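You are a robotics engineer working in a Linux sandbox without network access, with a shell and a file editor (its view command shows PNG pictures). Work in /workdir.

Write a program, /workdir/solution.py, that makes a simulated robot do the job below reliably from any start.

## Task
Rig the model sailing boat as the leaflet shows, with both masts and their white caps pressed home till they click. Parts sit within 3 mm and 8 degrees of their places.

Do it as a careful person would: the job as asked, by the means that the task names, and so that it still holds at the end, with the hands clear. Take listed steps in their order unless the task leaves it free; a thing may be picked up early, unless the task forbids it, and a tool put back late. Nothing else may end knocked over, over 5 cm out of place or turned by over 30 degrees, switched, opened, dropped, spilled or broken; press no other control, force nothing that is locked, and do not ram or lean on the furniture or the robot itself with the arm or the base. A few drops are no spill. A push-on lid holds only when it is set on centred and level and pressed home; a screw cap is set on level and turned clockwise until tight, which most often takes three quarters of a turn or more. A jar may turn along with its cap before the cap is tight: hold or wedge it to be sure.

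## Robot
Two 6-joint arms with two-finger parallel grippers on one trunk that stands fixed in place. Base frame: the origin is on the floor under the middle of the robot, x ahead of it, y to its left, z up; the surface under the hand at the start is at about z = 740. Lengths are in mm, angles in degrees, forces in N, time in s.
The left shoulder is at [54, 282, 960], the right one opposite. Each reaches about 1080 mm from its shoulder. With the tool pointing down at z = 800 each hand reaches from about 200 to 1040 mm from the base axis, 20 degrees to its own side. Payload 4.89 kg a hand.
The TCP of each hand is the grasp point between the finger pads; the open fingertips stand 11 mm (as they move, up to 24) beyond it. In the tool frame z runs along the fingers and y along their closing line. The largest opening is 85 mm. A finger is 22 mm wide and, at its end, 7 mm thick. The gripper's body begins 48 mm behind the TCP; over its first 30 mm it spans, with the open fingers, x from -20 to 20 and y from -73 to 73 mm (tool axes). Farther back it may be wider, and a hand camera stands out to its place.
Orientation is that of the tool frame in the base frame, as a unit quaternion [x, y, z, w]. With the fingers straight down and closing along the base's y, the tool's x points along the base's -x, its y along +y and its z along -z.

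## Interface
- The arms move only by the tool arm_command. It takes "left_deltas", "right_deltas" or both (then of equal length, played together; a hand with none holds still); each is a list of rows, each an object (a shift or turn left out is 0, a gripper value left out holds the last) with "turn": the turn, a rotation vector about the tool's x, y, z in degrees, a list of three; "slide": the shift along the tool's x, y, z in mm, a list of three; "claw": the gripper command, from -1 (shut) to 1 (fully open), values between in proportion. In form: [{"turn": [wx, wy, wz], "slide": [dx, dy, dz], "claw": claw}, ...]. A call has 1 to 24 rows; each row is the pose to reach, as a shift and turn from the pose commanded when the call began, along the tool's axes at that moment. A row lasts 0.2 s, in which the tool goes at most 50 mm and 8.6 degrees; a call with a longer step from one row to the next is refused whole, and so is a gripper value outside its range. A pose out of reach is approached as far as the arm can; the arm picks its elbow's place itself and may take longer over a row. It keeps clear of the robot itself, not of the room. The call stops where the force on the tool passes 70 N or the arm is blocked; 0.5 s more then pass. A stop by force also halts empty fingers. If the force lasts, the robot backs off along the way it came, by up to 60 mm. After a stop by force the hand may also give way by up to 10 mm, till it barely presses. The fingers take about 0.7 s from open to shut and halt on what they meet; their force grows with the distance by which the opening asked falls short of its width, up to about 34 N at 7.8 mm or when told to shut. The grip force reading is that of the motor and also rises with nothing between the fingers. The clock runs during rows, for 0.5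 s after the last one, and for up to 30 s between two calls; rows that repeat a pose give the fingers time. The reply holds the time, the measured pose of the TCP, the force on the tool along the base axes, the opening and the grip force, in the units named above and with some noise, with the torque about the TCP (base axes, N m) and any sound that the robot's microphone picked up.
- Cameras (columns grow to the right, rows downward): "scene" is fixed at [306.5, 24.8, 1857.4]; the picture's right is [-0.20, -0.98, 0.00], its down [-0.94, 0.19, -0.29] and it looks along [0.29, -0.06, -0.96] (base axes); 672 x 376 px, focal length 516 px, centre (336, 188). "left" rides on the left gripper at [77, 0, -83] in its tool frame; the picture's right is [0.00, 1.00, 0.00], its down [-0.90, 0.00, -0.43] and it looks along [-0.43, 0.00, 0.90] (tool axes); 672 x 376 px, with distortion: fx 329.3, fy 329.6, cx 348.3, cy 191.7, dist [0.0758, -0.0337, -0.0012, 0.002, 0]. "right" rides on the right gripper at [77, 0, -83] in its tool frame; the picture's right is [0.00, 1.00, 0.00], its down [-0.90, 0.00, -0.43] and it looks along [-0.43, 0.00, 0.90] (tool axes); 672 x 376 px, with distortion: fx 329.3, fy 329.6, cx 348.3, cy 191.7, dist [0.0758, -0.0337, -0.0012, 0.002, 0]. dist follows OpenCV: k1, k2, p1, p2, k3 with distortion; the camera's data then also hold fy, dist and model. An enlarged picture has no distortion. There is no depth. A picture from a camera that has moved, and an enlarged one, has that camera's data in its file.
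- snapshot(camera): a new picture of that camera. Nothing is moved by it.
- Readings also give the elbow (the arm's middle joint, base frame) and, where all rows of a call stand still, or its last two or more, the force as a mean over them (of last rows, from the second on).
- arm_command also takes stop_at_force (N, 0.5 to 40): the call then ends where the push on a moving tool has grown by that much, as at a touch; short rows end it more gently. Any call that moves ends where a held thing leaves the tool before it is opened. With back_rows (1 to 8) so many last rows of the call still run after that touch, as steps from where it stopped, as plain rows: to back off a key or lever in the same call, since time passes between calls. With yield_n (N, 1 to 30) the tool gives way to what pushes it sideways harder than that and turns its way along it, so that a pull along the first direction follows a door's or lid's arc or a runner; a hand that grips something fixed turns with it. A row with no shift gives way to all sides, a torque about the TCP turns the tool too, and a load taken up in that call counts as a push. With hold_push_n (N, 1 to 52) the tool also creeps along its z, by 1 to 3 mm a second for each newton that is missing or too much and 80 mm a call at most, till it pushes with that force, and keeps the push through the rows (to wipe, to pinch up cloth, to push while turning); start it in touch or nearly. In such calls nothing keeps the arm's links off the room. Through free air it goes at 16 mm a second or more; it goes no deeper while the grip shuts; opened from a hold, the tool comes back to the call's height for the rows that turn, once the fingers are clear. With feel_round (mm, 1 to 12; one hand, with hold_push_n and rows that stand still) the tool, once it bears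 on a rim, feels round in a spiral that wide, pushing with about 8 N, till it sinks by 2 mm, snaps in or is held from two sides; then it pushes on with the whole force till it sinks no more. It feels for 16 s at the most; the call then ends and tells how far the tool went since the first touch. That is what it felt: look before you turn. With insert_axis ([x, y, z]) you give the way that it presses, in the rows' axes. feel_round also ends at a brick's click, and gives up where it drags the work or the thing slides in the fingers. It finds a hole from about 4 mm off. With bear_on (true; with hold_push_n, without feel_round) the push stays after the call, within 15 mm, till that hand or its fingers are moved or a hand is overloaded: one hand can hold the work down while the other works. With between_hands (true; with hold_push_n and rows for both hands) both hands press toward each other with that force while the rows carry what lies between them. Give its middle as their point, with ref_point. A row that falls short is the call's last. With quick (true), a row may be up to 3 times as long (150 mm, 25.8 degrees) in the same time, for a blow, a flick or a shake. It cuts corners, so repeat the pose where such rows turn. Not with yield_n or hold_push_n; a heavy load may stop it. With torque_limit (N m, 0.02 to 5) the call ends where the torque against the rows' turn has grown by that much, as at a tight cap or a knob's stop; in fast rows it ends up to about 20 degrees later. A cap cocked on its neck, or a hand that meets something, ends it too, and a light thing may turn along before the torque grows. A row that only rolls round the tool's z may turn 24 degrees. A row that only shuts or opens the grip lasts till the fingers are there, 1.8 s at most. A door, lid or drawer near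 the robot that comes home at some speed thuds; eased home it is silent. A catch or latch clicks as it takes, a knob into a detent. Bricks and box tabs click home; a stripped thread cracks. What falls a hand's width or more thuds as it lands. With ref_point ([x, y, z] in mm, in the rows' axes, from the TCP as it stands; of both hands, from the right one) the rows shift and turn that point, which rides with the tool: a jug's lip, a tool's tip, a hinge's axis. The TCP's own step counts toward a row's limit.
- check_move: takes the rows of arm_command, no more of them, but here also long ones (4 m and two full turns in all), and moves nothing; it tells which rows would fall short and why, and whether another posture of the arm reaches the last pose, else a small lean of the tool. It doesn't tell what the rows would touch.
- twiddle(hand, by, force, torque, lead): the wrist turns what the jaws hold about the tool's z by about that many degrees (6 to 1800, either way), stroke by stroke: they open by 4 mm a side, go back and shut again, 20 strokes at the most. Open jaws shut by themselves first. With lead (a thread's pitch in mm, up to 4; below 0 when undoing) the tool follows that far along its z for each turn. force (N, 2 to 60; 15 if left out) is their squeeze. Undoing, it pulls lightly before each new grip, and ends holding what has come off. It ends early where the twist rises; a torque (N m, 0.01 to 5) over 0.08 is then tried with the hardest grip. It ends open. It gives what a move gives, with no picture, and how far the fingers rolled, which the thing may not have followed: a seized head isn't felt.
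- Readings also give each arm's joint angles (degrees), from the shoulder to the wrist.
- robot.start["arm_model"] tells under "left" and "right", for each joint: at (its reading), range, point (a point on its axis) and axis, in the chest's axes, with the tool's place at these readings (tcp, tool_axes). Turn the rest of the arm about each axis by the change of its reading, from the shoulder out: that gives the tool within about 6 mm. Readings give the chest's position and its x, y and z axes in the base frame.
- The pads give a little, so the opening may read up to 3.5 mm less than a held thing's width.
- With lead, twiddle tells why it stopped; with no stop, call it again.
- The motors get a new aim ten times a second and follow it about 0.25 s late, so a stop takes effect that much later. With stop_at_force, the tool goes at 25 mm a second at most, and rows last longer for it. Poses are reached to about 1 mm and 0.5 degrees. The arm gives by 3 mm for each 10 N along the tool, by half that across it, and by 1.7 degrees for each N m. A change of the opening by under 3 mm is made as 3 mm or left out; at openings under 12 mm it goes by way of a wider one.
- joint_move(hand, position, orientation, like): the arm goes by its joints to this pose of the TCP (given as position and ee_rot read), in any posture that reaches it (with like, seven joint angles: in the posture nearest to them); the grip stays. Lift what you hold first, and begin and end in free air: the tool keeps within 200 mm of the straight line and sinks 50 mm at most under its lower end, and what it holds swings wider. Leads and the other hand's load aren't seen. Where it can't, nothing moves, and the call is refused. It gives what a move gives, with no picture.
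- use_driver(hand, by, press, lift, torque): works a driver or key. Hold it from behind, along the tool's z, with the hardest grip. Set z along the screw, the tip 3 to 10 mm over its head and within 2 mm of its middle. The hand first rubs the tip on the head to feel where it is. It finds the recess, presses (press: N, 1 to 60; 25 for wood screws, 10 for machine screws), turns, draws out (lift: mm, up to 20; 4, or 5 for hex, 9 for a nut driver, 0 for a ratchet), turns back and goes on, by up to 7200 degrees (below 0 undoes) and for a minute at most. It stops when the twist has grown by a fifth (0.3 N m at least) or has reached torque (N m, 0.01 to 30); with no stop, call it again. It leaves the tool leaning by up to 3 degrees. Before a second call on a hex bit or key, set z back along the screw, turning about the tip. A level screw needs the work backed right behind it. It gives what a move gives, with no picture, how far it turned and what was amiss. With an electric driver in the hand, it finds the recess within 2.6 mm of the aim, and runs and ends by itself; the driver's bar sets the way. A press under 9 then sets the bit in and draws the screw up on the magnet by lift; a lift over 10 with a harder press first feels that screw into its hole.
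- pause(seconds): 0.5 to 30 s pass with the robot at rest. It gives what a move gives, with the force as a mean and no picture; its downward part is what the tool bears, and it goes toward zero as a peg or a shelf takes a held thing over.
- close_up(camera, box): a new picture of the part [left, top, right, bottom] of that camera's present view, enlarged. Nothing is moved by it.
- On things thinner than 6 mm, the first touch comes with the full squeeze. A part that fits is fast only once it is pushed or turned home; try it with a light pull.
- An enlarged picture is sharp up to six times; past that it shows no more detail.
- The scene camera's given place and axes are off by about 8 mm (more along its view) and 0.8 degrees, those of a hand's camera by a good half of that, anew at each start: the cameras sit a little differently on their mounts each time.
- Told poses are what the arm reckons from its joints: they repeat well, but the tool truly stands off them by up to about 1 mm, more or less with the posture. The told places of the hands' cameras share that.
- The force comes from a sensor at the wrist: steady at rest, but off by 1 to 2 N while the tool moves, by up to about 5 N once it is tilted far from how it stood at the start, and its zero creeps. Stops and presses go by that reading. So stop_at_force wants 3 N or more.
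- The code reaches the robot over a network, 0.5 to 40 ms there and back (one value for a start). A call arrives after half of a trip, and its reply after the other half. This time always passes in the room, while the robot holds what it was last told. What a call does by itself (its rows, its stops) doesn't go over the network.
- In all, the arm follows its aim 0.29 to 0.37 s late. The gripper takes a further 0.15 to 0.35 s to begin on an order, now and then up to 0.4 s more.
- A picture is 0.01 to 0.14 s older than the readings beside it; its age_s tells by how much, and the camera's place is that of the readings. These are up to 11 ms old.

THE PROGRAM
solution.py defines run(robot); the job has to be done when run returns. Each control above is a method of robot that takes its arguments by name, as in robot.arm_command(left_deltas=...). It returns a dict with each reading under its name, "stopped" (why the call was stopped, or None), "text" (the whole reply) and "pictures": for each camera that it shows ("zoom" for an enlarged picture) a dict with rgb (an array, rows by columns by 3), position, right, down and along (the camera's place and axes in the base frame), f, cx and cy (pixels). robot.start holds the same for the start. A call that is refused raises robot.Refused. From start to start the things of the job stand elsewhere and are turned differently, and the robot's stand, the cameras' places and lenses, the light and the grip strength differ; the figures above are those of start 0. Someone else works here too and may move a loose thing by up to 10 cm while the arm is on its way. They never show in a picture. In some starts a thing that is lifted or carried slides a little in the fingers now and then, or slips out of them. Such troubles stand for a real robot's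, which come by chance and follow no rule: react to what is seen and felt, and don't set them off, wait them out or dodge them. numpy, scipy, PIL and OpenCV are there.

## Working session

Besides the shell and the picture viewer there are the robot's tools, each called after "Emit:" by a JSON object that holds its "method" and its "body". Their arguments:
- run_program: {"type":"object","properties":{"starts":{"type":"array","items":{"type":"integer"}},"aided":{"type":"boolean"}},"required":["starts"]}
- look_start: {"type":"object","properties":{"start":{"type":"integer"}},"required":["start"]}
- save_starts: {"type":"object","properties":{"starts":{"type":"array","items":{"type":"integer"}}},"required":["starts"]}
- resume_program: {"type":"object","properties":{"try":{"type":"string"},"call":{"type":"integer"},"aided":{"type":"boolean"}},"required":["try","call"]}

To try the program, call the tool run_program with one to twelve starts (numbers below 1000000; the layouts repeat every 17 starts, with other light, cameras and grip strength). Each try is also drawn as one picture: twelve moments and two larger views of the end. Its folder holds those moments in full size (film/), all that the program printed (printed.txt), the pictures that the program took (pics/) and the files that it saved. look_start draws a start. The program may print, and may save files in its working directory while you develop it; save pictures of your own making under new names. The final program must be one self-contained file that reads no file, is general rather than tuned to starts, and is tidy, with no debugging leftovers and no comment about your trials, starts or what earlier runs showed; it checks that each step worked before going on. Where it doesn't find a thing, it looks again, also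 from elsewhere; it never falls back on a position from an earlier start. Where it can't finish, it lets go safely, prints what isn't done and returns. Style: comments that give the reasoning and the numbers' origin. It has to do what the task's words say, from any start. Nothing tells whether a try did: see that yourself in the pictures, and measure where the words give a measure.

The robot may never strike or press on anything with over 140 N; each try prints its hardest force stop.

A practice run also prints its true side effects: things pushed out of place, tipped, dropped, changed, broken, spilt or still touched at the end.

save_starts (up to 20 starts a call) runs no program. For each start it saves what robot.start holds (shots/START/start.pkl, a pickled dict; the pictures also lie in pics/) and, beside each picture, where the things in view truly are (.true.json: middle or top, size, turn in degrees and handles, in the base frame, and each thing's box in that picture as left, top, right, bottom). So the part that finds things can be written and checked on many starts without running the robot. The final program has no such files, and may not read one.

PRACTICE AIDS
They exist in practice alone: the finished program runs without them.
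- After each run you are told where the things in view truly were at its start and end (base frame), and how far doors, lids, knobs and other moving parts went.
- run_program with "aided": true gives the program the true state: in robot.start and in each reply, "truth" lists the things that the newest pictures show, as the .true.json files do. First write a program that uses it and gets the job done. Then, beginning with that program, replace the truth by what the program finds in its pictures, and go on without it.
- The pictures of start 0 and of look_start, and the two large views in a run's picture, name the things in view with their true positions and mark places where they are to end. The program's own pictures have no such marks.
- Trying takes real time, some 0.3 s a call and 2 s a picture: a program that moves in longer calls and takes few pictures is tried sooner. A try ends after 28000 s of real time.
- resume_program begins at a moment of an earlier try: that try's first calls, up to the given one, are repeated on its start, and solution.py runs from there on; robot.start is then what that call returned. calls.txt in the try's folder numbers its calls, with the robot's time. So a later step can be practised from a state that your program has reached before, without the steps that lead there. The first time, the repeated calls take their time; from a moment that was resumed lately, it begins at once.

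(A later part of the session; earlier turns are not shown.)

View /workdir/runs/002_start1/pics/000_scene.png

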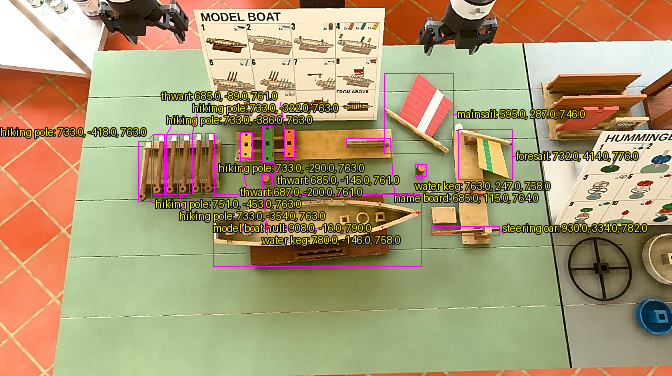

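```bash
cd /workdir; cat > /tmp/a.py <<'E'
import json,pickle,numpy as np,cv2
ims=[]
for s in range(17):
    d=pickle.load(open(f'shots/{s}/start.pkl','rb'))
    T={}
    for c in ('scene','left','right'):
        for t in json.load(open(f'shots/{s}/pics/000_{c}.true.json'))['things']:
            T[(t['name'],tuple(t['centre']))]=t
    p=d['pictures']['scene']
    print('==',s,p['position'],p['along'],p['f'],d['left_position'],d['right_position'],d['chest position'])
    for k,t in T.items(): print('  ',t['name'],t['centre'],t['size'],t['yaw'],t['tilt'],t['foot_top_z'])
    im=p['rgb'].copy(); cv2.putText(im,str(s),(10,360),0,1,(0,0,255),2)
    ims.append(im)
ims.append(ims[0]*0)
for k in range(3):
    a=ims[6*k:6*k+6]
    cv2.imwrite(f'/tmp/m{k}.png',np.vstack([np.hstack(a[2*i:2*i+2]) for i in range(3)])[:,:,::-1])
E
python3 /tmp/a.py
```

```text
== 0 [ 306.5   24.8 1857.4] [ 0.2863 -0.0593 -0.9563] 516.5 [695.8, 258.3, 1038.0] [558.5, -293.4, 1096.0] [0.1, 0.1, 959.9]
   model boat hull [575.0, -16.0, 790.0] [484.0, 150.0, 101.0] -90.0 0 [740.0, 841.0]
   hiking pole [716.0, 400.0, 763.0] [18.0, 157.0, 11.0] -90.0 0 [758.0, 769.0]
   hiking pole [716.0, 368.0, 763.0] [18.0, 157.0, 11.0] -90.0 0 [758.0, 769.0]
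   hiking pole [716.0, 336.0, 763.0] [18.0, 157.0, 11.0] -90.0 0 [758.0, 769.0]
   hiking pole [716.0, 304.0, 763.0] [18.0, 157.0, 11.0] -90.0 0 [758.0, 769.0]
   hiking pole [716.0, 272.0, 763.0] [18.0, 157.0, 11.0] -90.0 0 [758.0, 769.0]
   hiking pole [716.0, 240.0, 763.0] [18.0, 157.0, 11.0] -90.0 0 [758.0, 769.0]
   thwart [763.0, 146.0, 761.0] [26.0, 69.0, 7.0] -85.0 0 [758.0, 765.0]
   thwart [765.0, 95.0, 761.0] [26.0, 99.0, 7.0] -90.0 0 [758.0, 765.0]
   thwart [762.0, 47.0, 761.0] [26.0, 77.0, 7.0] -91.0 0 [758.0, 765.0]
   water keg [693.0, -142.0, 751.0] [22.0, 22.0, 36.0] 88.0 89 [738.0, 764.0]
   water keg [726.0, -213.0, 766.0] [22.0, 22.0, 36.0] 154.0 0 [748.0, 784.0]
   name board [765.0, -165.0, 764.0] [110.0, 6.0, 32.0] -90.0 0 [748.0, 780.0]
   steering oar [520.0, -384.0, 782.0] [157.0, 16.0, 64.0] -90.0 2 [748.0, 817.0]
   mainsail [777.0, -371.0, 750.0] [134.0, 85.0, 204.0] 179.0 92 [678.0, 823.0]
   foresail [606.0, -395.0, 837.0] [91.0, 60.0, 174.0] -90.0 2 [748.0, 926.0]
== 1 [1104.    20.5 1862.9] [-0.254   0.0071 -0.9672] 450.0 [574.0, 276.5, 1012.3] [576.7, -319.9, 1077.3] [-0.2, -0.0, 960.0]
   model boat hull [908.0, -16.0, 790.0] [484.0, 150.0, 101.0] 94.0 0 [740.0, 841.0]
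   hiking pole [751.0, -453.0, 763.0] [18.0, 157.0, 11.0] 88.0 0 [758.0, 769.0]
   hiking pole [733.0, -418.0, 763.0] [18.0, 157.0, 11.0] 90.0 0 [758.0, 769.0]
   hiking pole [733.0, -386.0, 763.0] [18.0, 157.0, 11.0] 90.0 0 [758.0, 769.0]
   hiking pole [733.0, -354.0, 763.0] [18.0, 157.0, 11.0] 90.0 0 [758.0, 769.0]
   hiking pole [733.0, -322.0, 763.0] [18.0, 157.0, 11.0] 90.0 0 [758.0, 769.0]
   hiking pole [733.0, -290.0, 763.0] [18.0, 157.0, 11.0] 90.0 0 [758.0, 769.0]
   thwart [687.0, -200.0, 761.0] [26.0, 69.0, 7.0] 89.0 0 [758.0, 765.0]
   thwart [685.0, -145.0, 761.0] [26.0, 99.0, 7.0] 90.0 0 [758.0, 765.0]
   thwart [685.0, -89.0, 761.0] [26.0, 77.0, 7.0] 90.0 0 [758.0, 765.0]
   water keg [780.0, -146.0, 758.0] [22.0, 22.0, 36.0] 173.0 0 [740.0, 776.0]
   water keg [763.0, 247.0, 758.0] [22.0, 22.0, 36.0] -26.0 0 [740.0, 776.0]
   name board [685.0, 115.0, 764.0] [110.0, 6.0, 32.0] 90.0 0 [748.0, 780.0]
   steering oar [930.0, 334.0, 782.0] [157.0, 16.0, 64.0] 90.0 2 [748.0, 817.0]
   mainsail [595.0, 287.0, 746.0] [134.0, 85.0, 204.0] -38.0 91 [675.0, 817.0]
   foresail [732.0, 414.0, 776.0] [91.0, 60.0, 174.0] -171.0 115 [697.0, 855.0]
== 2 [ 389.6  354.3 1832.9] [ 0.3046 -0.2806 -0.9102] 476.1 [541.1, 334.6, 1051.0] [582.8, -202.8, 1086.3] [0.1, 0.2, 959.9]
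   model boat hull [627.0, 67.0, 790.0] [484.0, 150.0, 101.0] -88.0 0 [740.0, 841.0]
   hiking pole [791.0, 506.0, 763.0] [18.0, 157.0, 11.0] -87.0 0 [758.0, 769.0]
   hiking pole [766.0, 468.0, 763.0] [18.0, 157.0, 11.0] -90.0 0 [758.0, 769.0]
   hiking pole [766.0, 436.0, 763.0] [18.0, 157.0, 11.0] -90.0 0 [758.0, 769.0]
   hiking pole [766.0, 404.0, 763.0] [18.0, 157.0, 11.0] -90.0 0 [758.0, 769.0]
   hiking pole [766.0, 372.0, 763.0] [18.0, 157.0, 11.0] -90.0 0 [758.0, 769.0]
   hiking pole [766.0, 340.0, 763.0] [18.0, 157.0, 11.0] -90.0 0 [758.0, 769.0]
   thwart [808.0, 242.0, 761.0] [26.0, 69.0, 7.0] -90.0 0 [758.0, 765.0]
   thwart [815.0, 195.0, 761.0] [26.0, 99.0, 7.0] -90.0 0 [758.0, 765.0]
   thwart [815.0, 139.0, 761.0] [26.0, 77.0, 7.0] -90.0 0 [758.0, 765.0]
   water keg [777.0, -26.0, 766.0] [22.0, 22.0, 36.0] 104.0 0 [748.0, 784.0]
   water keg [761.0, -74.0, 758.0] [22.0, 22.0, 36.0] 173.0 0 [740.0, 776.0]
   name board [815.0, -65.0, 764.0] [110.0, 6.0, 32.0] -90.0 0 [748.0, 780.0]
   steering oar [570.0, -284.0, 782.0] [157.0, 16.0, 64.0] -90.0 2 [748.0, 817.0]
   mainsail [867.0, -256.0, 750.0] [134.0, 85.0, 204.0] 173.0 94 [674.0, 826.0]
   foresail [656.0, -295.0, 837.0] [91.0, 60.0, 174.0] -90.0 2 [748.0, 926.0]
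== 3 [1228.2 -104.6 1846.6] [-0.3694  0.0475 -0.9281] 484.4 [621.7, 254.5, 1053.6] [560.0, -345.2, 1062.8] [-0.0, 0.1, 960.0]
   model boat hull [916.0, -92.0, 790.0] [484.0, 150.0, 101.0] -80.0 0 [740.0, 841.0]
   hiking pole [685.0, -508.0, 763.0] [18.0, 157.0, 11.0] 93.0 0 [758.0, 769.0]
   hiking pole [683.0, -468.0, 763.0] [18.0, 157.0, 11.0] 90.0 0 [758.0, 769.0]
   hiking pole [683.0, -436.0, 763.0] [18.0, 157.0, 11.0] 90.0 0 [758.0, 769.0]
   hiking pole [683.0, -404.0, 763.0] [18.0, 157.0, 11.0] 90.0 0 [758.0, 769.0]
   hiking pole [683.0, -372.0, 763.0] [18.0, 157.0, 11.0] 90.0 0 [758.0, 769.0]
   hiking pole [683.0, -340.0, 763.0] [18.0, 157.0, 11.0] 90.0 0 [758.0, 769.0]
   thwart [637.0, -239.0, 761.0] [26.0, 69.0, 7.0] 88.0 0 [758.0, 765.0]
   thwart [635.0, -195.0, 761.0] [26.0, 99.0, 7.0] 90.0 0 [758.0, 765.0]
   thwart [633.0, -134.0, 761.0] [26.0, 77.0, 7.0] 89.0 0 [758.0, 765.0]
   water keg [769.0, 146.0, 758.0] [22.0, 22.0, 36.0] 6.0 0 [740.0, 776.0]
   water keg [733.0, -294.0, 758.0] [22.0, 22.0, 36.0] -23.0 0 [740.0, 776.0]
   name board [635.0, 65.0, 764.0] [110.0, 6.0, 32.0] 90.0 0 [748.0, 780.0]
   steering oar [880.0, 284.0, 782.0] [157.0, 16.0, 64.0] 90.0 2 [748.0, 817.0]
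   mainsail [667.0, 273.0, 851.0] [134.0, 85.0, 204.0] 90.0 2 [746.0, 956.0]
   foresail [794.0, 295.0, 837.0] [91.0, 60.0, 174.0] 90.0 2 [748.0, 926.0]
== 4 [ 4.1460e+02 -6.0000e-01  1.9341e+03] [ 0.1922  0.041  -0.9805] 489.2 [680.3, 398.0, 1009.8] [644.1, -161.8, 1029.8] [0.1, 0.1, 959.9]
   model boat hull [527.0, 206.0, 790.0] [484.0, 150.0, 101.0] -79.0 0 [740.0, 841.0]
   hiking pole [788.0, 507.0, 763.0] [18.0, 157.0, 11.0] -87.0 0 [758.0, 769.0]
   hiking pole [766.0, 468.0, 763.0] [18.0, 157.0, 11.0] -90.0 0 [758.0, 769.0]
   hiking pole [766.0, 436.0, 763.0] [18.0, 157.0, 11.0] -90.0 0 [758.0, 769.0]
   hiking pole [766.0, 404.0, 763.0] [18.0, 157.0, 11.0] -90.0 0 [758.0, 769.0]
   hiking pole [766.0, 372.0, 763.0] [18.0, 157.0, 11.0] -90.0 0 [758.0, 769.0]
   hiking pole [766.0, 340.0, 763.0] [18.0, 157.0, 11.0] -90.0 0 [758.0, 769.0]
   thwart [815.0, 251.0, 761.0] [26.0, 69.0, 7.0] -90.0 0 [758.0, 765.0]
   thwart [815.0, 195.0, 761.0] [26.0, 99.0, 7.0] -90.0 0 [758.0, 765.0]
   thwart [817.0, 152.0, 761.0] [26.0, 77.0, 7.0] -91.0 0 [758.0, 765.0]
   water keg [897.0, 352.0, 758.0] [22.0, 22.0, 36.0] 106.0 0 [740.0, 776.0]
   water keg [818.0, 89.0, 766.0] [22.0, 22.0, 36.0] 180.0 0 [748.0, 784.0]
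   name board [815.0, -65.0, 764.0] [110.0, 6.0, 32.0] -90.0 0 [748.0, 780.0]
   steering oar [570.0, -284.0, 782.0] [157.0, 16.0, 64.0] -90.0 2 [748.0, 817.0]
   mainsail [888.0, -252.0, 746.0] [134.0, 85.0, 204.0] -62.0 88 [674.0, 817.0]
   foresail [481.0, -139.0, 746.0] [91.0, 60.0, 174.0] 0.0 91 [696.0, 795.0]
== 5 [ 401.2  289.7 1805.2] [ 0.3057 -0.2315 -0.9235] 472.7 [513.4, 226.6, 1050.0] [547.3, -124.0, 1110.0] [0.1, 0.1, 960.1]
   model boat hull [610.0, 68.0, 790.0] [484.0, 150.0, 101.0] -86.0 0 [740.0, 841.0]
   hiking pole [771.0, 504.0, 763.0] [18.0, 157.0, 11.0] -89.0 0 [758.0, 769.0]
   hiking pole [766.0, 468.0, 763.0] [18.0, 157.0, 11.0] -90.0 0 [758.0, 769.0]
   hiking pole [766.0, 436.0, 763.0] [18.0, 157.0, 11.0] -90.0 0 [758.0, 769.0]
   hiking pole [766.0, 404.0, 763.0] [18.0, 157.0, 11.0] -90.0 0 [758.0, 769.0]
   hiking pole [766.0, 372.0, 763.0] [18.0, 157.0, 11.0] -90.0 0 [758.0, 769.0]
   hiking pole [766.0, 340.0, 763.0] [18.0, 157.0, 11.0] -90.0 0 [758.0, 769.0]
   thwart [813.0, 248.0, 761.0] [26.0, 69.0, 7.0] -85.0 0 [758.0, 765.0]
   thwart [814.0, 187.0, 761.0] [26.0, 99.0, 7.0] -90.0 0 [758.0, 765.0]
   thwart [813.0, 116.0, 759.0] [26.0, 77.0, 7.0] -90.0 42 [748.0, 771.0]
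   water keg [960.0, -175.0, 758.0] [22.0, 22.0, 36.0] -39.0 0 [740.0, 776.0]
   water keg [868.0, 41.0, 758.0] [22.0, 22.0, 36.0] -104.0 0 [740.0, 776.0]
   name board [815.0, -65.0, 764.0] [110.0, 6.0, 32.0] -90.0 0 [748.0, 780.0]
   steering oar [570.0, -284.0, 782.0] [157.0, 16.0, 64.0] -90.0 2 [748.0, 817.0]
   mainsail [783.0, -273.0, 851.0] [134.0, 85.0, 204.0] -90.0 2 [746.0, 956.0]
   foresail [656.0, -295.0, 837.0] [91.0, 60.0, 174.0] -90.0 2 [748.0, 926.0]
== 6 [ 376.7  -69.2 1859.1] [ 0.1976  0.0163 -0.9801] 480.0 [531.3, 179.3, 1078.3] [685.0, -320.1, 1072.9] [0.0, 0.0, 959.9]
   model boat hull [531.0, 17.0, 790.0] [484.0, 150.0, 101.0] -90.0 0 [740.0, 841.0]
   hiking pole [716.0, 400.0, 763.0] [18.0, 157.0, 11.0] -90.0 0 [758.0, 769.0]
   hiking pole [716.0, 368.0, 763.0] [18.0, 157.0, 11.0] -90.0 0 [758.0, 769.0]
   hiking pole [716.0, 336.0, 763.0] [18.0, 157.0, 11.0] -90.0 0 [758.0, 769.0]
   hiking pole [716.0, 304.0, 763.0] [18.0, 157.0, 11.0] -90.0 0 [758.0, 769.0]
   hiking pole [716.0, 272.0, 763.0] [18.0, 157.0, 11.0] -90.0 0 [758.0, 769.0]
   hiking pole [702.0, 236.0, 763.0] [18.0, 157.0, 11.0] -87.0 0 [758.0, 769.0]
   thwart [765.0, 151.0, 761.0] [26.0, 69.0, 7.0] -90.0 0 [758.0, 765.0]
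   thwart [765.0, 95.0, 761.0] [26.0, 99.0, 7.0] -90.0 0 [758.0, 765.0]
   thwart [766.0, 38.0, 761.0] [26.0, 77.0, 7.0] -91.0 0 [758.0, 765.0]
   water keg [667.0, -7.0, 758.0] [22.0, 22.0, 36.0] -11.0 0 [740.0, 776.0]
   water keg [669.0, -73.0, 758.0] [22.0, 22.0, 36.0] 162.0 0 [740.0, 776.0]
   name board [765.0, -165.0, 764.0] [110.0, 6.0, 32.0] -90.0 0 [748.0, 780.0]
   steering oar [520.0, -384.0, 782.0] [157.0, 16.0, 64.0] -90.0 2 [748.0, 817.0]
   mainsail [734.0, -373.0, 851.0] [134.0, 85.0, 204.0] -90.0 2 [746.0, 956.0]
   foresail [606.0, -395.0, 837.0] [91.0, 60.0, 174.0] -90.0 2 [748.0, 926.0]
== 7 [ 123.3  789.7 2333.2] [ 0.3682 -0.4736 -0.8001] 516.5 [565.8, 224.4, 1055.1] [665.7, -339.6, 1037.1] [-0.0, 0.1, 960.1]
   model boat hull [657.0, -71.0, 790.0] [484.0, 150.0, 101.0] -93.0 0 [740.0, 841.0]
   hiking pole [836.0, 353.0, 763.0] [18.0, 157.0, 11.0] -88.0 0 [758.0, 769.0]
   hiking pole [816.0, 318.0, 763.0] [18.0, 157.0, 11.0] -90.0 0 [758.0, 769.0]
   hiking pole [816.0, 286.0, 763.0] [18.0, 157.0, 11.0] -90.0 0 [758.0, 769.0]
   hiking pole [816.0, 254.0, 763.0] [18.0, 157.0, 11.0] -90.0 0 [758.0, 769.0]
   hiking pole [816.0, 222.0, 763.0] [18.0, 157.0, 11.0] -90.0 0 [758.0, 769.0]
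   hiking pole [816.0, 190.0, 763.0] [18.0, 157.0, 11.0] -90.0 0 [758.0, 769.0]
   thwart [865.0, 101.0, 761.0] [26.0, 69.0, 7.0] -90.0 0 [758.0, 765.0]
   thwart [865.0, 45.0, 761.0] [26.0, 99.0, 7.0] -90.0 0 [758.0, 765.0]
   thwart [865.0, -11.0, 761.0] [26.0, 77.0, 7.0] -90.0 0 [758.0, 765.0]
   water keg [780.0, -26.0, 758.0] [22.0, 22.0, 36.0] -51.0 0 [740.0, 776.0]
   water keg [879.0, -350.0, 758.0] [22.0, 22.0, 36.0] -87.0 0 [740.0, 776.0]
   name board [865.0, -215.0, 764.0] [110.0, 6.0, 32.0] -90.0 0 [748.0, 780.0]
   steering oar [620.0, -434.0, 782.0] [157.0, 16.0, 64.0] -90.0 2 [748.0, 817.0]
   mainsail [871.0, -524.0, 776.0] [134.0, 85.0, 204.0] 49.0 110 [675.0, 876.0]
   foresail [679.0, -437.0, 761.0] [91.0, 60.0, 174.0] 10.0 73 [695.0, 827.0]
== 8 [ 300.5 -128.9 1867.9] [ 0.3294  0.1019 -0.9387] 516.5 [607.0, 391.8, 1067.5] [544.2, -134.1, 1002.1] [-0.1, 0.1, 959.9]
   model boat hull [575.0, 84.0, 790.0] [484.0, 150.0, 101.0] -90.0 0 [740.0, 841.0]
   hiking pole [716.0, 500.0, 763.0] [18.0, 157.0, 11.0] -90.0 0 [758.0, 769.0]
   hiking pole [716.0, 468.0, 763.0] [18.0, 157.0, 11.0] -90.0 0 [758.0, 769.0]
   hiking pole [716.0, 436.0, 763.0] [18.0, 157.0, 11.0] -90.0 0 [758.0, 769.0]
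   hiking pole [716.0, 404.0, 763.0] [18.0, 157.0, 11.0] -90.0 0 [758.0, 769.0]
   hiking pole [716.0, 372.0, 763.0] [18.0, 157.0, 11.0] -90.0 0 [758.0, 769.0]
   hiking pole [716.0, 340.0, 763.0] [18.0, 157.0, 11.0] -90.0 0 [758.0, 769.0]
   thwart [765.0, 251.0, 761.0] [26.0, 69.0, 7.0] -90.0 0 [758.0, 765.0]
   thwart [765.0, 195.0, 761.0] [26.0, 99.0, 7.0] -90.0 0 [758.0, 765.0]
   thwart [765.0, 139.0, 761.0] [26.0, 77.0, 7.0] -90.0 0 [758.0, 765.0]
   water keg [685.0, -52.0, 751.0] [22.0, 22.0, 36.0] 91.0 89 [737.0, 766.0]
   water keg [678.0, -241.0, 758.0] [22.0, 22.0, 36.0] 1.0 0 [740.0, 776.0]
   name board [765.0, -65.0, 764.0] [110.0, 6.0, 32.0] -90.0 0 [748.0, 780.0]
   steering oar [520.0, -284.0, 782.0] [157.0, 16.0, 64.0] -90.0 2 [748.0, 817.0]
   mainsail [851.0, -246.0, 749.0] [134.0, 85.0, 204.0] 155.0 93 [674.0, 824.0]
   foresail [634.0, -463.0, 746.0] [91.0, 60.0, 174.0] 134.0 91 [696.0, 795.0]
== 9 [ 336.5    8.4 1887.1] [ 2.646e-01  2.000e-04 -9.644e-01] 516.5 [627.1, 313.3, 1061.1] [591.9, -178.6, 1048.8] [-0.1, 0.0, 960.0]
   model boat hull [584.0, 36.0, 790.0] [484.0, 150.0, 101.0] -85.0 0 [740.0, 841.0]
   hiking pole [770.0, 459.0, 763.0] [18.0, 157.0, 11.0] -89.0 0 [758.0, 769.0]
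   hiking pole [766.0, 418.0, 763.0] [18.0, 157.0, 11.0] -90.0 0 [758.0, 769.0]
   hiking pole [766.0, 386.0, 763.0] [18.0, 157.0, 11.0] -90.0 0 [758.0, 769.0]
   hiking pole [766.0, 354.0, 763.0] [18.0, 157.0, 11.0] -90.0 0 [758.0, 769.0]
   hiking pole [766.0, 322.0, 763.0] [18.0, 157.0, 11.0] -90.0 0 [758.0, 769.0]
   hiking pole [766.0, 290.0, 763.0] [18.0, 157.0, 11.0] -90.0 0 [758.0, 769.0]
   thwart [815.0, 201.0, 761.0] [26.0, 69.0, 7.0] -90.0 0 [758.0, 765.0]
   thwart [815.0, 152.0, 761.0] [26.0, 99.0, 7.0] -87.0 0 [758.0, 765.0]
   thwart [814.0, 85.0, 761.0] [26.0, 77.0, 7.0] -87.0 0 [758.0, 765.0]
   water keg [738.0, -189.0, 758.0] [22.0, 22.0, 36.0] 42.0 0 [740.0, 776.0]
   water keg [721.0, -39.0, 758.0] [22.0, 22.0, 36.0] -155.0 0 [740.0, 776.0]
   name board [815.0, -115.0, 764.0] [110.0, 6.0, 32.0] -90.0 0 [748.0, 780.0]
   steering oar [570.0, -334.0, 782.0] [157.0, 16.0, 64.0] -90.0 2 [748.0, 817.0]
   mainsail [796.0, -321.0, 751.0] [134.0, 85.0, 204.0] -140.0 92 [679.0, 823.0]
   foresail [656.0, -345.0, 837.0] [91.0, 60.0, 174.0] -90.0 2 [748.0, 926.0]
== 10 [ 917.1   36.9 1872.4] [-0.2685  0.0634 -0.9612] 516.5 [504.8, 243.6, 1097.0] [521.9, -204.8, 1001.3] [0.0, 0.2, 959.9]
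   model boat hull [675.0, 66.0, 790.0] [484.0, 150.0, 101.0] 90.0 0 [740.0, 841.0]
   hiking pole [533.0, -350.0, 763.0] [18.0, 157.0, 11.0] 90.0 0 [758.0, 769.0]
   hiking pole [533.0, -318.0, 763.0] [18.0, 157.0, 11.0] 90.0 0 [758.0, 769.0]
   hiking pole [533.0, -286.0, 763.0] [18.0, 157.0, 11.0] 90.0 0 [758.0, 769.0]
   hiking pole [533.0, -254.0, 763.0] [18.0, 157.0, 11.0] 90.0 0 [758.0, 769.0]
   hiking pole [533.0, -222.0, 763.0] [18.0, 157.0, 11.0] 90.0 0 [758.0, 769.0]
   hiking pole [533.0, -190.0, 763.0] [18.0, 157.0, 11.0] 90.0 0 [758.0, 769.0]
   thwart [480.0, -91.0, 761.0] [26.0, 69.0, 7.0] 94.0 0 [758.0, 765.0]
   thwart [485.0, -45.0, 761.0] [26.0, 99.0, 7.0] 90.0 0 [758.0, 765.0]
   thwart [484.0, 51.0, 751.0] [26.0, 77.0, 7.0] 93.0 0 [748.0, 755.0]
   water keg [543.0, 200.0, 758.0] [22.0, 22.0, 36.0] -30.0 0 [740.0, 776.0]
   water keg [379.0, 311.0, 758.0] [22.0, 22.0, 36.0] -109.0 0 [740.0, 776.0]
   name board [485.0, 215.0, 764.0] [110.0, 6.0, 32.0] 90.0 0 [748.0, 780.0]
   steering oar [730.0, 434.0, 782.0] [157.0, 16.0, 64.0] 90.0 2 [748.0, 817.0]
   mainsail [496.0, 446.0, 773.0] [134.0, 85.0, 204.0] 70.0 95 [708.0, 838.0]
   foresail [644.0, 445.0, 837.0] [91.0, 60.0, 174.0] 90.0 2 [748.0, 926.0]
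== 11 [1114.2    6.3 1846.4] [-0.3201  0.0462 -0.9463] 449.9 [524.1, 198.8, 1050.4] [596.4, -222.3, 1100.8] [0.1, -0.0, 960.0]
   model boat hull [856.0, -25.0, 790.0] [484.0, 150.0, 101.0] 91.0 0 [740.0, 841.0]
   hiking pole [683.0, -400.0, 763.0] [18.0, 157.0, 11.0] 90.0 0 [758.0, 769.0]
   hiking pole [683.0, -368.0, 763.0] [18.0, 157.0, 11.0] 90.0 0 [758.0, 769.0]
   hiking pole [683.0, -336.0, 763.0] [18.0, 157.0, 11.0] 90.0 0 [758.0, 769.0]
   hiking pole [683.0, -304.0, 763.0] [18.0, 157.0, 11.0] 90.0 0 [758.0, 769.0]
   hiking pole [683.0, -272.0, 763.0] [18.0, 157.0, 11.0] 90.0 0 [758.0, 769.0]
   hiking pole [680.0, -237.0, 763.0] [18.0, 157.0, 11.0] 90.0 0 [758.0, 769.0]
   thwart [629.0, -139.0, 761.0] [26.0, 69.0, 7.0] 88.0 0 [758.0, 765.0]
   thwart [635.0, -95.0, 761.0] [26.0, 99.0, 7.0] 90.0 0 [758.0, 765.0]
   thwart [635.0, -39.0, 761.0] [26.0, 77.0, 7.0] 90.0 0 [758.0, 765.0]
   water keg [728.0, -99.0, 758.0] [22.0, 22.0, 36.0] -55.0 0 [740.0, 776.0]
   water keg [563.0, -289.0, 758.0] [22.0, 22.0, 36.0] 158.0 0 [740.0, 776.0]
   name board [635.0, 165.0, 764.0] [110.0, 6.0, 32.0] 90.0 0 [748.0, 780.0]
   steering oar [880.0, 384.0, 782.0] [157.0, 16.0, 64.0] 90.0 2 [748.0, 817.0]
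   mainsail [667.0, 373.0, 851.0] [134.0, 85.0, 204.0] 90.0 2 [746.0, 956.0]
   foresail [1052.0, 379.0, 746.0] [91.0, 60.0, 174.0] -140.0 91 [696.0, 795.0]
== 12 [ 474.1 -143.3 1897.7] [ 0.2311  0.0766 -0.9699] 516.5 [534.7, 317.5, 1028.2] [681.9, -247.8, 1030.4] [0.0, -0.0, 959.9]
   model boat hull [662.0, 24.0, 790.0] [484.0, 150.0, 101.0] -92.0 0 [740.0, 841.0]
   hiking pole [821.0, 460.0, 763.0] [18.0, 157.0, 11.0] -94.0 0 [758.0, 769.0]
   hiking pole [816.0, 418.0, 763.0] [18.0, 157.0, 11.0] -90.0 0 [758.0, 769.0]
   hiking pole [816.0, 386.0, 763.0] [18.0, 157.0, 11.0] -90.0 0 [758.0, 769.0]
   hiking pole [816.0, 354.0, 763.0] [18.0, 157.0, 11.0] -90.0 0 [758.0, 769.0]
   hiking pole [816.0, 322.0, 763.0] [18.0, 157.0, 11.0] -90.0 0 [758.0, 769.0]
   hiking pole [816.0, 290.0, 763.0] [18.0, 157.0, 11.0] -90.0 0 [758.0, 769.0]
   thwart [862.0, 196.0, 761.0] [26.0, 69.0, 7.0] -92.0 0 [758.0, 765.0]
   thwart [865.0, 145.0, 761.0] [26.0, 99.0, 7.0] -90.0 0 [758.0, 765.0]
   thwart [865.0, 59.0, 757.0] [26.0, 77.0, 7.0] -86.0 27 [748.0, 766.0]
   water keg [785.0, 157.0, 758.0] [22.0, 22.0, 36.0] 123.0 0 [740.0, 776.0]
   water keg [783.0, 108.0, 758.0] [22.0, 22.0, 36.0] -15.0 0 [740.0, 776.0]
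   name board [865.0, -115.0, 764.0] [110.0, 6.0, 32.0] -90.0 0 [748.0, 780.0]
   steering oar [620.0, -334.0, 782.0] [157.0, 16.0, 64.0] -90.0 2 [748.0, 817.0]
   mainsail [927.0, -320.0, 750.0] [134.0, 85.0, 204.0] 160.0 94 [674.0, 826.0]
   foresail [839.0, -451.0, 757.0] [91.0, 60.0, 174.0] 124.0 74 [695.0, 820.0]
== 13 [ 414.9  -52.4 1911.2] [ 0.1937  0.0047 -0.981 ] 516.5 [580.4, 288.7, 1010.6] [613.4, -239.6, 1004.0] [0.1, -0.1, 960.0]
   model boat hull [603.0, 43.0, 790.0] [484.0, 150.0, 101.0] -91.0 0 [740.0, 841.0]
   hiking pole [766.0, 450.0, 763.0] [18.0, 157.0, 11.0] -90.0 0 [758.0, 769.0]
   hiking pole [766.0, 418.0, 763.0] [18.0, 157.0, 11.0] -90.0 0 [758.0, 769.0]
   hiking pole [766.0, 386.0, 763.0] [18.0, 157.0, 11.0] -90.0 0 [758.0, 769.0]
   hiking pole [766.0, 354.0, 763.0] [18.0, 157.0, 11.0] -90.0 0 [758.0, 769.0]
   hiking pole [766.0, 322.0, 763.0] [18.0, 157.0, 11.0] -90.0 0 [758.0, 769.0]
   hiking pole [771.0, 280.0, 763.0] [18.0, 157.0, 11.0] -90.0 0 [758.0, 769.0]
   thwart [815.0, 201.0, 761.0] [26.0, 69.0, 7.0] -90.0 0 [758.0, 765.0]
   thwart [813.0, 158.0, 761.0] [26.0, 99.0, 7.0] -91.0 0 [758.0, 765.0]
   thwart [815.0, 89.0, 761.0] [26.0, 77.0, 7.0] -90.0 0 [758.0, 765.0]
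   water keg [848.0, -135.0, 766.0] [22.0, 22.0, 36.0] 5.0 0 [748.0, 784.0]
   water keg [745.0, 109.0, 758.0] [22.0, 22.0, 36.0] 68.0 0 [740.0, 776.0]
   name board [815.0, -115.0, 764.0] [110.0, 6.0, 32.0] -90.0 0 [748.0, 780.0]
   steering oar [570.0, -334.0, 782.0] [157.0, 16.0, 64.0] -90.0 2 [748.0, 817.0]
   mainsail [848.0, -320.0, 750.0] [134.0, 85.0, 204.0] 166.0 94 [674.0, 826.0]
   foresail [764.0, -461.0, 746.0] [91.0, 60.0, 174.0] 128.0 86 [695.0, 797.0]
== 14 [ -27.3 -818.2 1339.6] [ 0.6195  0.5978 -0.5088] 474.1 [561.8, 221.3, 1026.8] [615.0, -287.7, 1039.4] [-0.0, -0.2, 960.3]
   model boat hull [568.0, -91.0, 790.0] [484.0, 150.0, 101.0] -89.0 0 [740.0, 841.0]
   hiking pole [702.0, 359.0, 763.0] [18.0, 157.0, 11.0] -87.0 0 [758.0, 769.0]
   hiking pole [716.0, 318.0, 763.0] [18.0, 157.0, 11.0] -90.0 0 [758.0, 769.0]
   hiking pole [716.0, 286.0, 763.0] [18.0, 157.0, 11.0] -90.0 0 [758.0, 769.0]
   hiking pole [716.0, 254.0, 763.0] [18.0, 157.0, 11.0] -90.0 0 [758.0, 769.0]
   hiking pole [716.0, 222.0, 763.0] [18.0, 157.0, 11.0] -90.0 0 [758.0, 769.0]
   hiking pole [716.0, 190.0, 763.0] [18.0, 157.0, 11.0] -90.0 0 [758.0, 769.0]
   thwart [765.0, 101.0, 761.0] [26.0, 69.0, 7.0] -90.0 0 [758.0, 765.0]
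   thwart [764.0, 35.0, 761.0] [26.0, 99.0, 7.0] -88.0 0 [758.0, 765.0]
   thwart [765.0, -11.0, 761.0] [26.0, 77.0, 7.0] -90.0 0 [758.0, 765.0]
   water keg [694.0, -208.0, 758.0] [22.0, 22.0, 36.0] 122.0 0 [740.0, 776.0]
   water keg [677.0, -366.0, 758.0] [22.0, 22.0, 36.0] -116.0 0 [740.0, 776.0]
   name board [765.0, -215.0, 764.0] [110.0, 6.0, 32.0] -90.0 0 [748.0, 780.0]
   steering oar [520.0, -434.0, 782.0] [157.0, 16.0, 64.0] -90.0 2 [748.0, 817.0]
   mainsail [860.0, -497.0, 747.0] [134.0, 85.0, 204.0] -110.0 89 [676.0, 819.0]
   foresail [473.0, -472.0, 748.0] [91.0, 60.0, 174.0] -106.0 91 [697.0, 799.0]
== 15 [ 224.    62.2 1837.1] [ 0.3346 -0.0447 -0.9413] 516.5 [536.9, 336.9, 1049.9] [520.3, -210.0, 1061.6] [-0.1, 0.1, 960.0]
   model boat hull [531.0, 72.0, 790.0] [484.0, 150.0, 101.0] -89.0 0 [740.0, 841.0]
   hiking pole [716.0, 450.0, 763.0] [18.0, 157.0, 11.0] -90.0 0 [758.0, 769.0]
   hiking pole [716.0, 418.0, 763.0] [18.0, 157.0, 11.0] -90.0 0 [758.0, 769.0]
   hiking pole [716.0, 386.0, 763.0] [18.0, 157.0, 11.0] -90.0 0 [758.0, 769.0]
   hiking pole [716.0, 354.0, 763.0] [18.0, 157.0, 11.0] -90.0 0 [758.0, 769.0]
   hiking pole [716.0, 322.0, 763.0] [18.0, 157.0, 11.0] -90.0 0 [758.0, 769.0]
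   hiking pole [716.0, 290.0, 763.0] [18.0, 157.0, 11.0] -90.0 0 [758.0, 769.0]
   thwart [770.0, 174.0, 761.0] [26.0, 69.0, 7.0] -93.0 0 [758.0, 765.0]
   thwart [763.0, 131.0, 761.0] [26.0, 99.0, 7.0] -91.0 0 [758.0, 765.0]
   thwart [765.0, 89.0, 761.0] [26.0, 77.0, 7.0] -90.0 0 [758.0, 765.0]
   water keg [645.0, -47.0, 758.0] [22.0, 22.0, 36.0] -136.0 0 [740.0, 776.0]
   water keg [837.0, -298.0, 758.0] [22.0, 22.0, 36.0] -109.0 0 [740.0, 776.0]
   name board [765.0, -115.0, 764.0] [110.0, 6.0, 32.0] -90.0 0 [748.0, 780.0]
   steering oar [520.0, -334.0, 782.0] [157.0, 16.0, 64.0] -90.0 2 [748.0, 817.0]
   mainsail [733.0, -323.0, 851.0] [134.0, 85.0, 204.0] -90.0 2 [746.0, 956.0]
   foresail [606.0, -345.0, 837.0] [91.0, 60.0, 174.0] -90.0 2 [748.0, 926.0]
== 16 [ 424.7  127.1 1896.9] [ 0.2653 -0.1095 -0.9579] 458.4 [525.7, 360.1, 1065.3] [599.1, -224.8, 1053.8] [0.0, -0.1, 960.1]
   model boat hull [608.0, 27.0, 790.0] [484.0, 150.0, 101.0] -90.0 0 [740.0, 841.0]
   hiking pole [766.0, 450.0, 763.0] [18.0, 157.0, 11.0] -90.0 0 [758.0, 769.0]
   hiking pole [766.0, 418.0, 763.0] [18.0, 157.0, 11.0] -90.0 0 [758.0, 769.0]
   hiking pole [766.0, 386.0, 763.0] [18.0, 157.0, 11.0] -90.0 0 [758.0, 769.0]
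   hiking pole [766.0, 354.0, 763.0] [18.0, 157.0, 11.0] -90.0 0 [758.0, 769.0]
   hiking pole [766.0, 322.0, 763.0] [18.0, 157.0, 11.0] -90.0 0 [758.0, 769.0]
   hiking pole [766.0, 290.0, 763.0] [18.0, 157.0, 11.0] -90.0 0 [758.0, 769.0]
   thwart [817.0, 194.0, 761.0] [26.0, 69.0, 7.0] -79.0 0 [758.0, 765.0]
   thwart [815.0, 145.0, 761.0] [26.0, 99.0, 7.0] -90.0 0 [758.0, 765.0]
   thwart [818.0, 84.0, 761.0] [26.0, 77.0, 7.0] -89.0 0 [758.0, 765.0]
   water keg [718.0, -75.0, 758.0] [22.0, 22.0, 36.0] -141.0 0 [740.0, 776.0]
   water keg [726.0, 160.0, 758.0] [22.0, 22.0, 36.0] -129.0 0 [740.0, 776.0]
   name board [815.0, -115.0, 764.0] [110.0, 6.0, 32.0] -90.0 0 [748.0, 780.0]
   steering oar [570.0, -334.0, 782.0] [157.0, 16.0, 64.0] -90.0 2 [748.0, 817.0]
   mainsail [887.0, -305.0, 748.0] [134.0, 85.0, 204.0] -33.0 90 [677.0, 819.0]
   foresail [656.0, -345.0, 837.0] [91.0, 60.0, 174.0] -90.0 2 [748.0, 926.0]
```

View /tmp/m0.png

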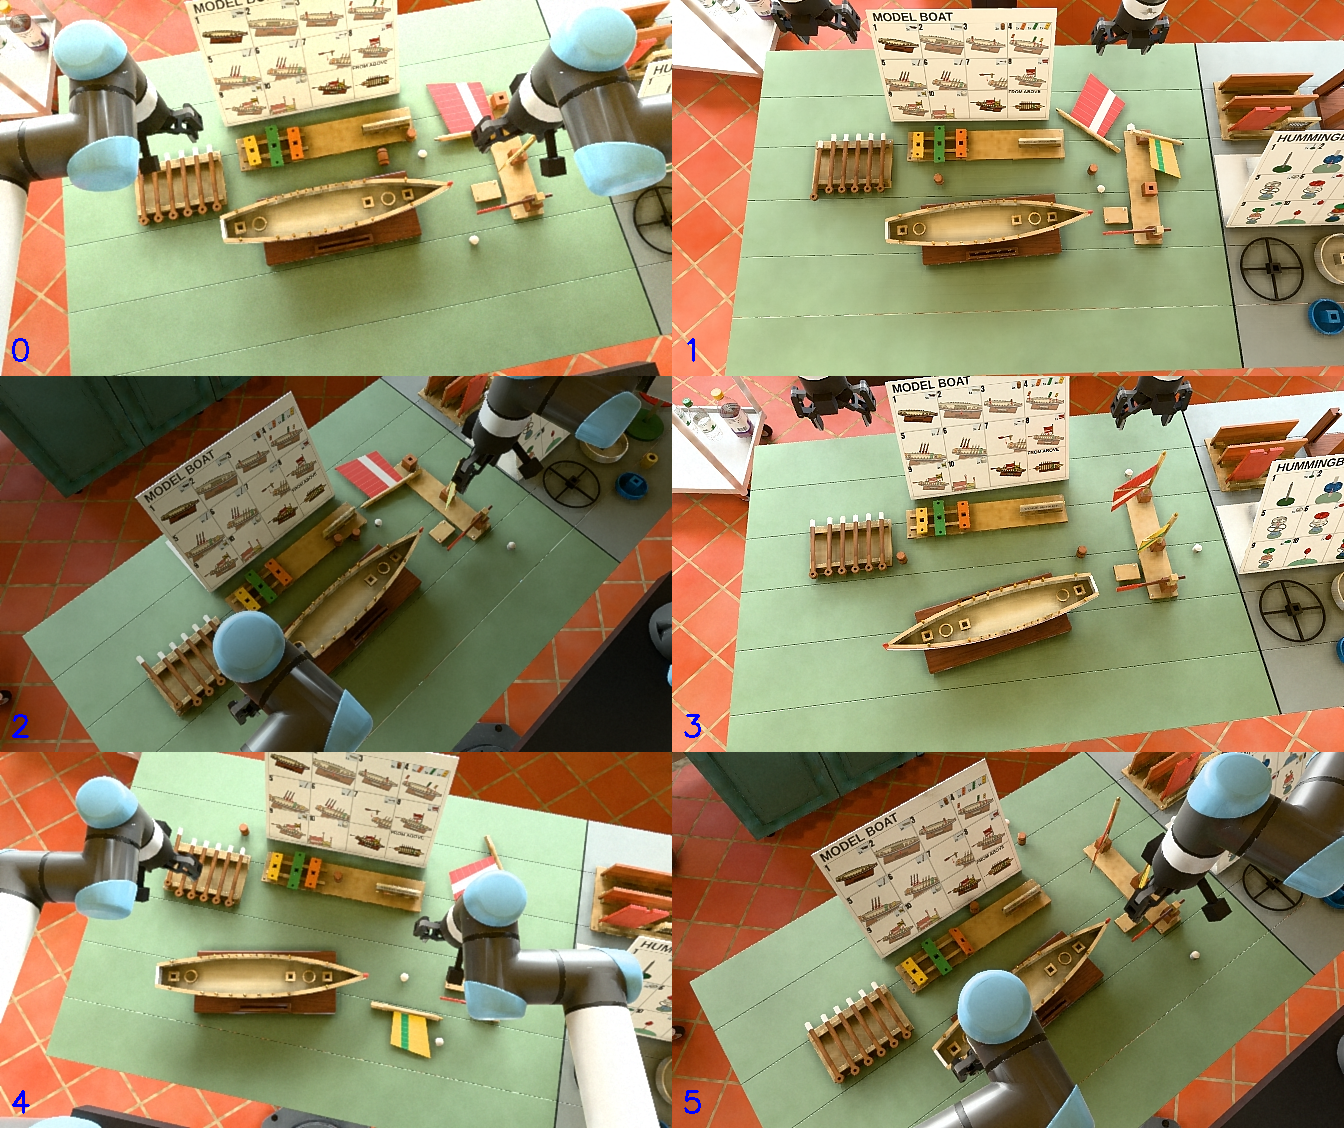

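View /tmp/m1.png

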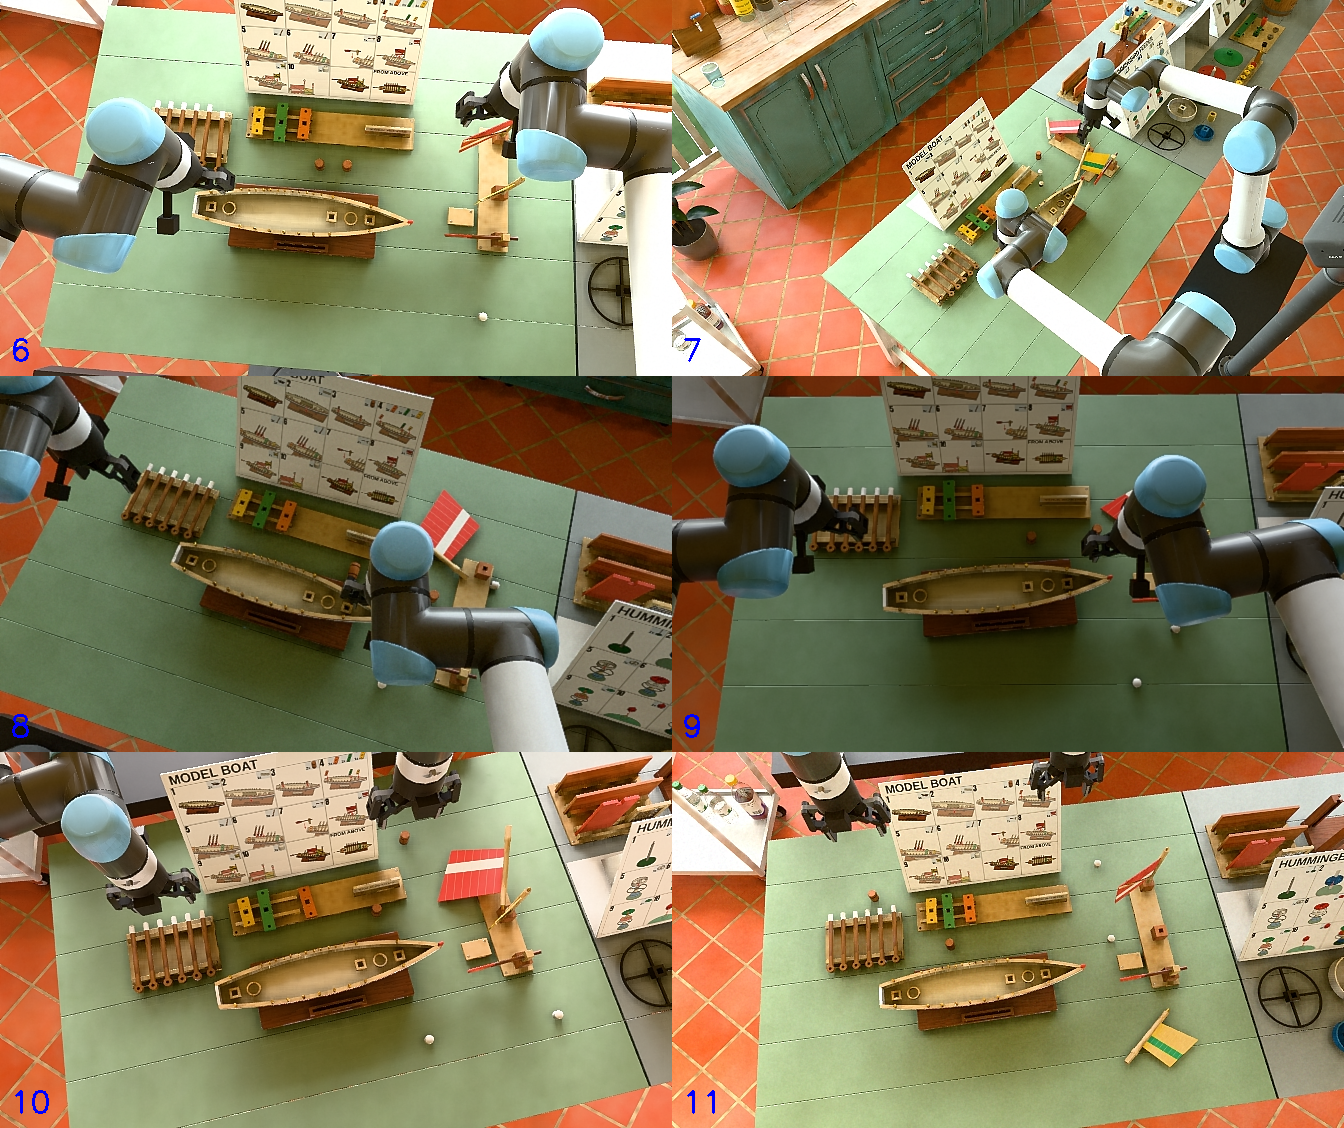

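View /tmp/m2.png

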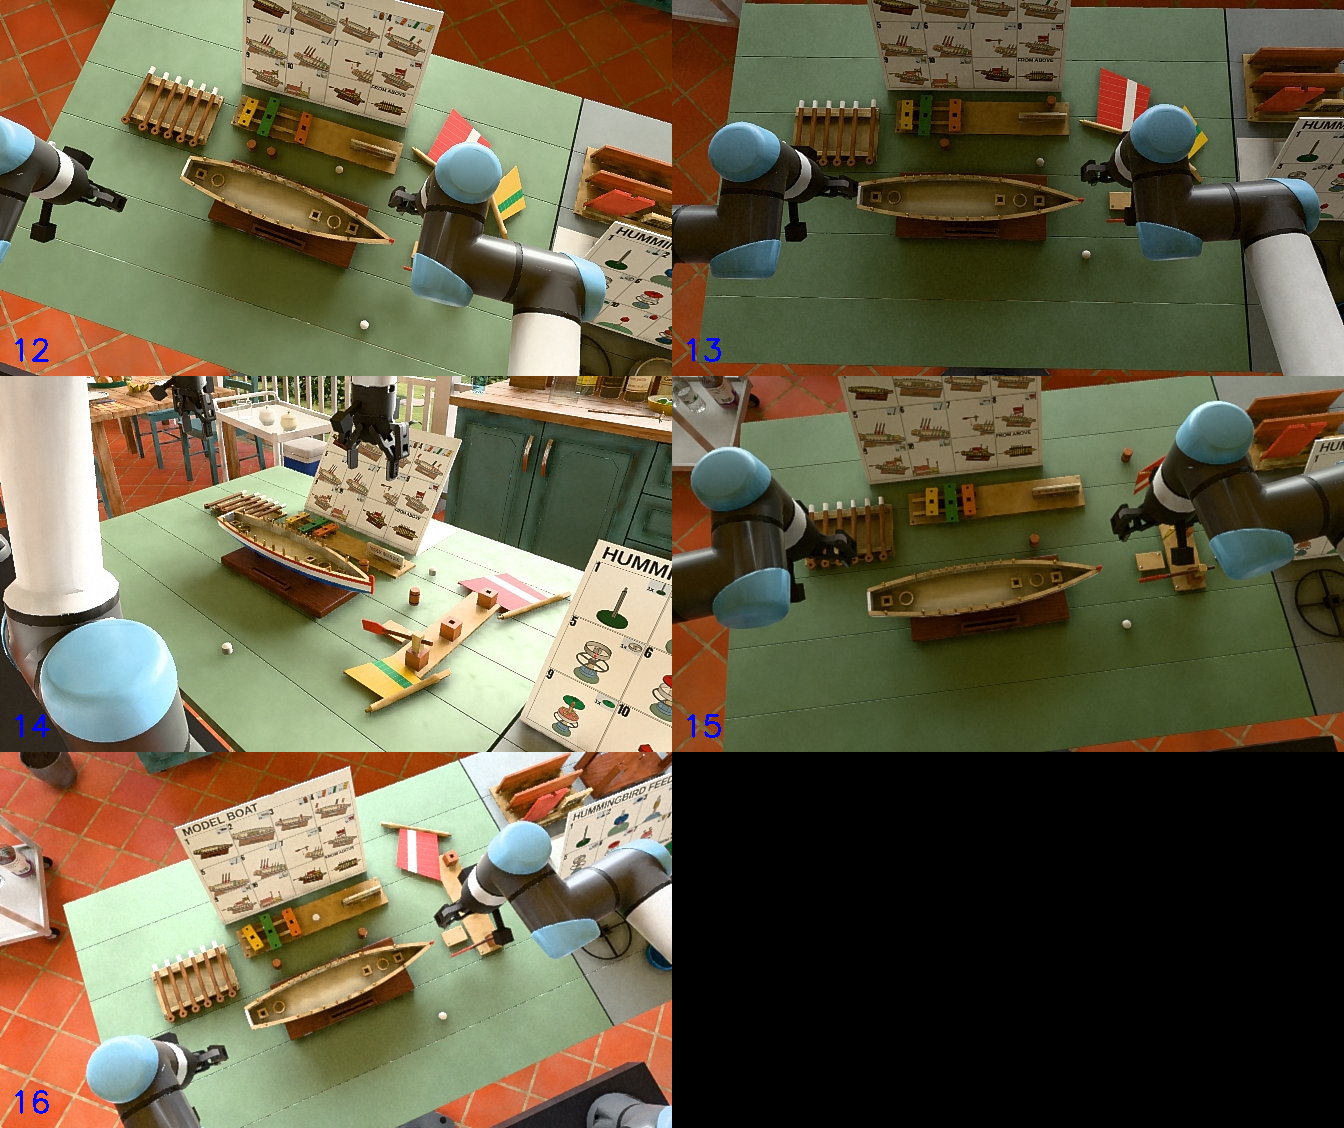

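```bash
cd /workdir; cat > solution.py <<'E'
import numpy as np, cv2
def run(robot):
    r=robot.close_up(camera="scene", box=[190,0,400,130])
    print(r['text']); print({k:(v if k!='rgb' else v.shape) for k,v in r['pictures']['zoom'].items()})
    for box in ([195,10,305,72],[285,10,395,72],[200,55,310,117],[285,55,395,117]):
        r=robot.close_up(camera="scene", box=box)
    r=robot.snapshot(camera="left")
    print(r.keys())
    print(robot.start.get('truth'))
E
```

```text
(no output)
```

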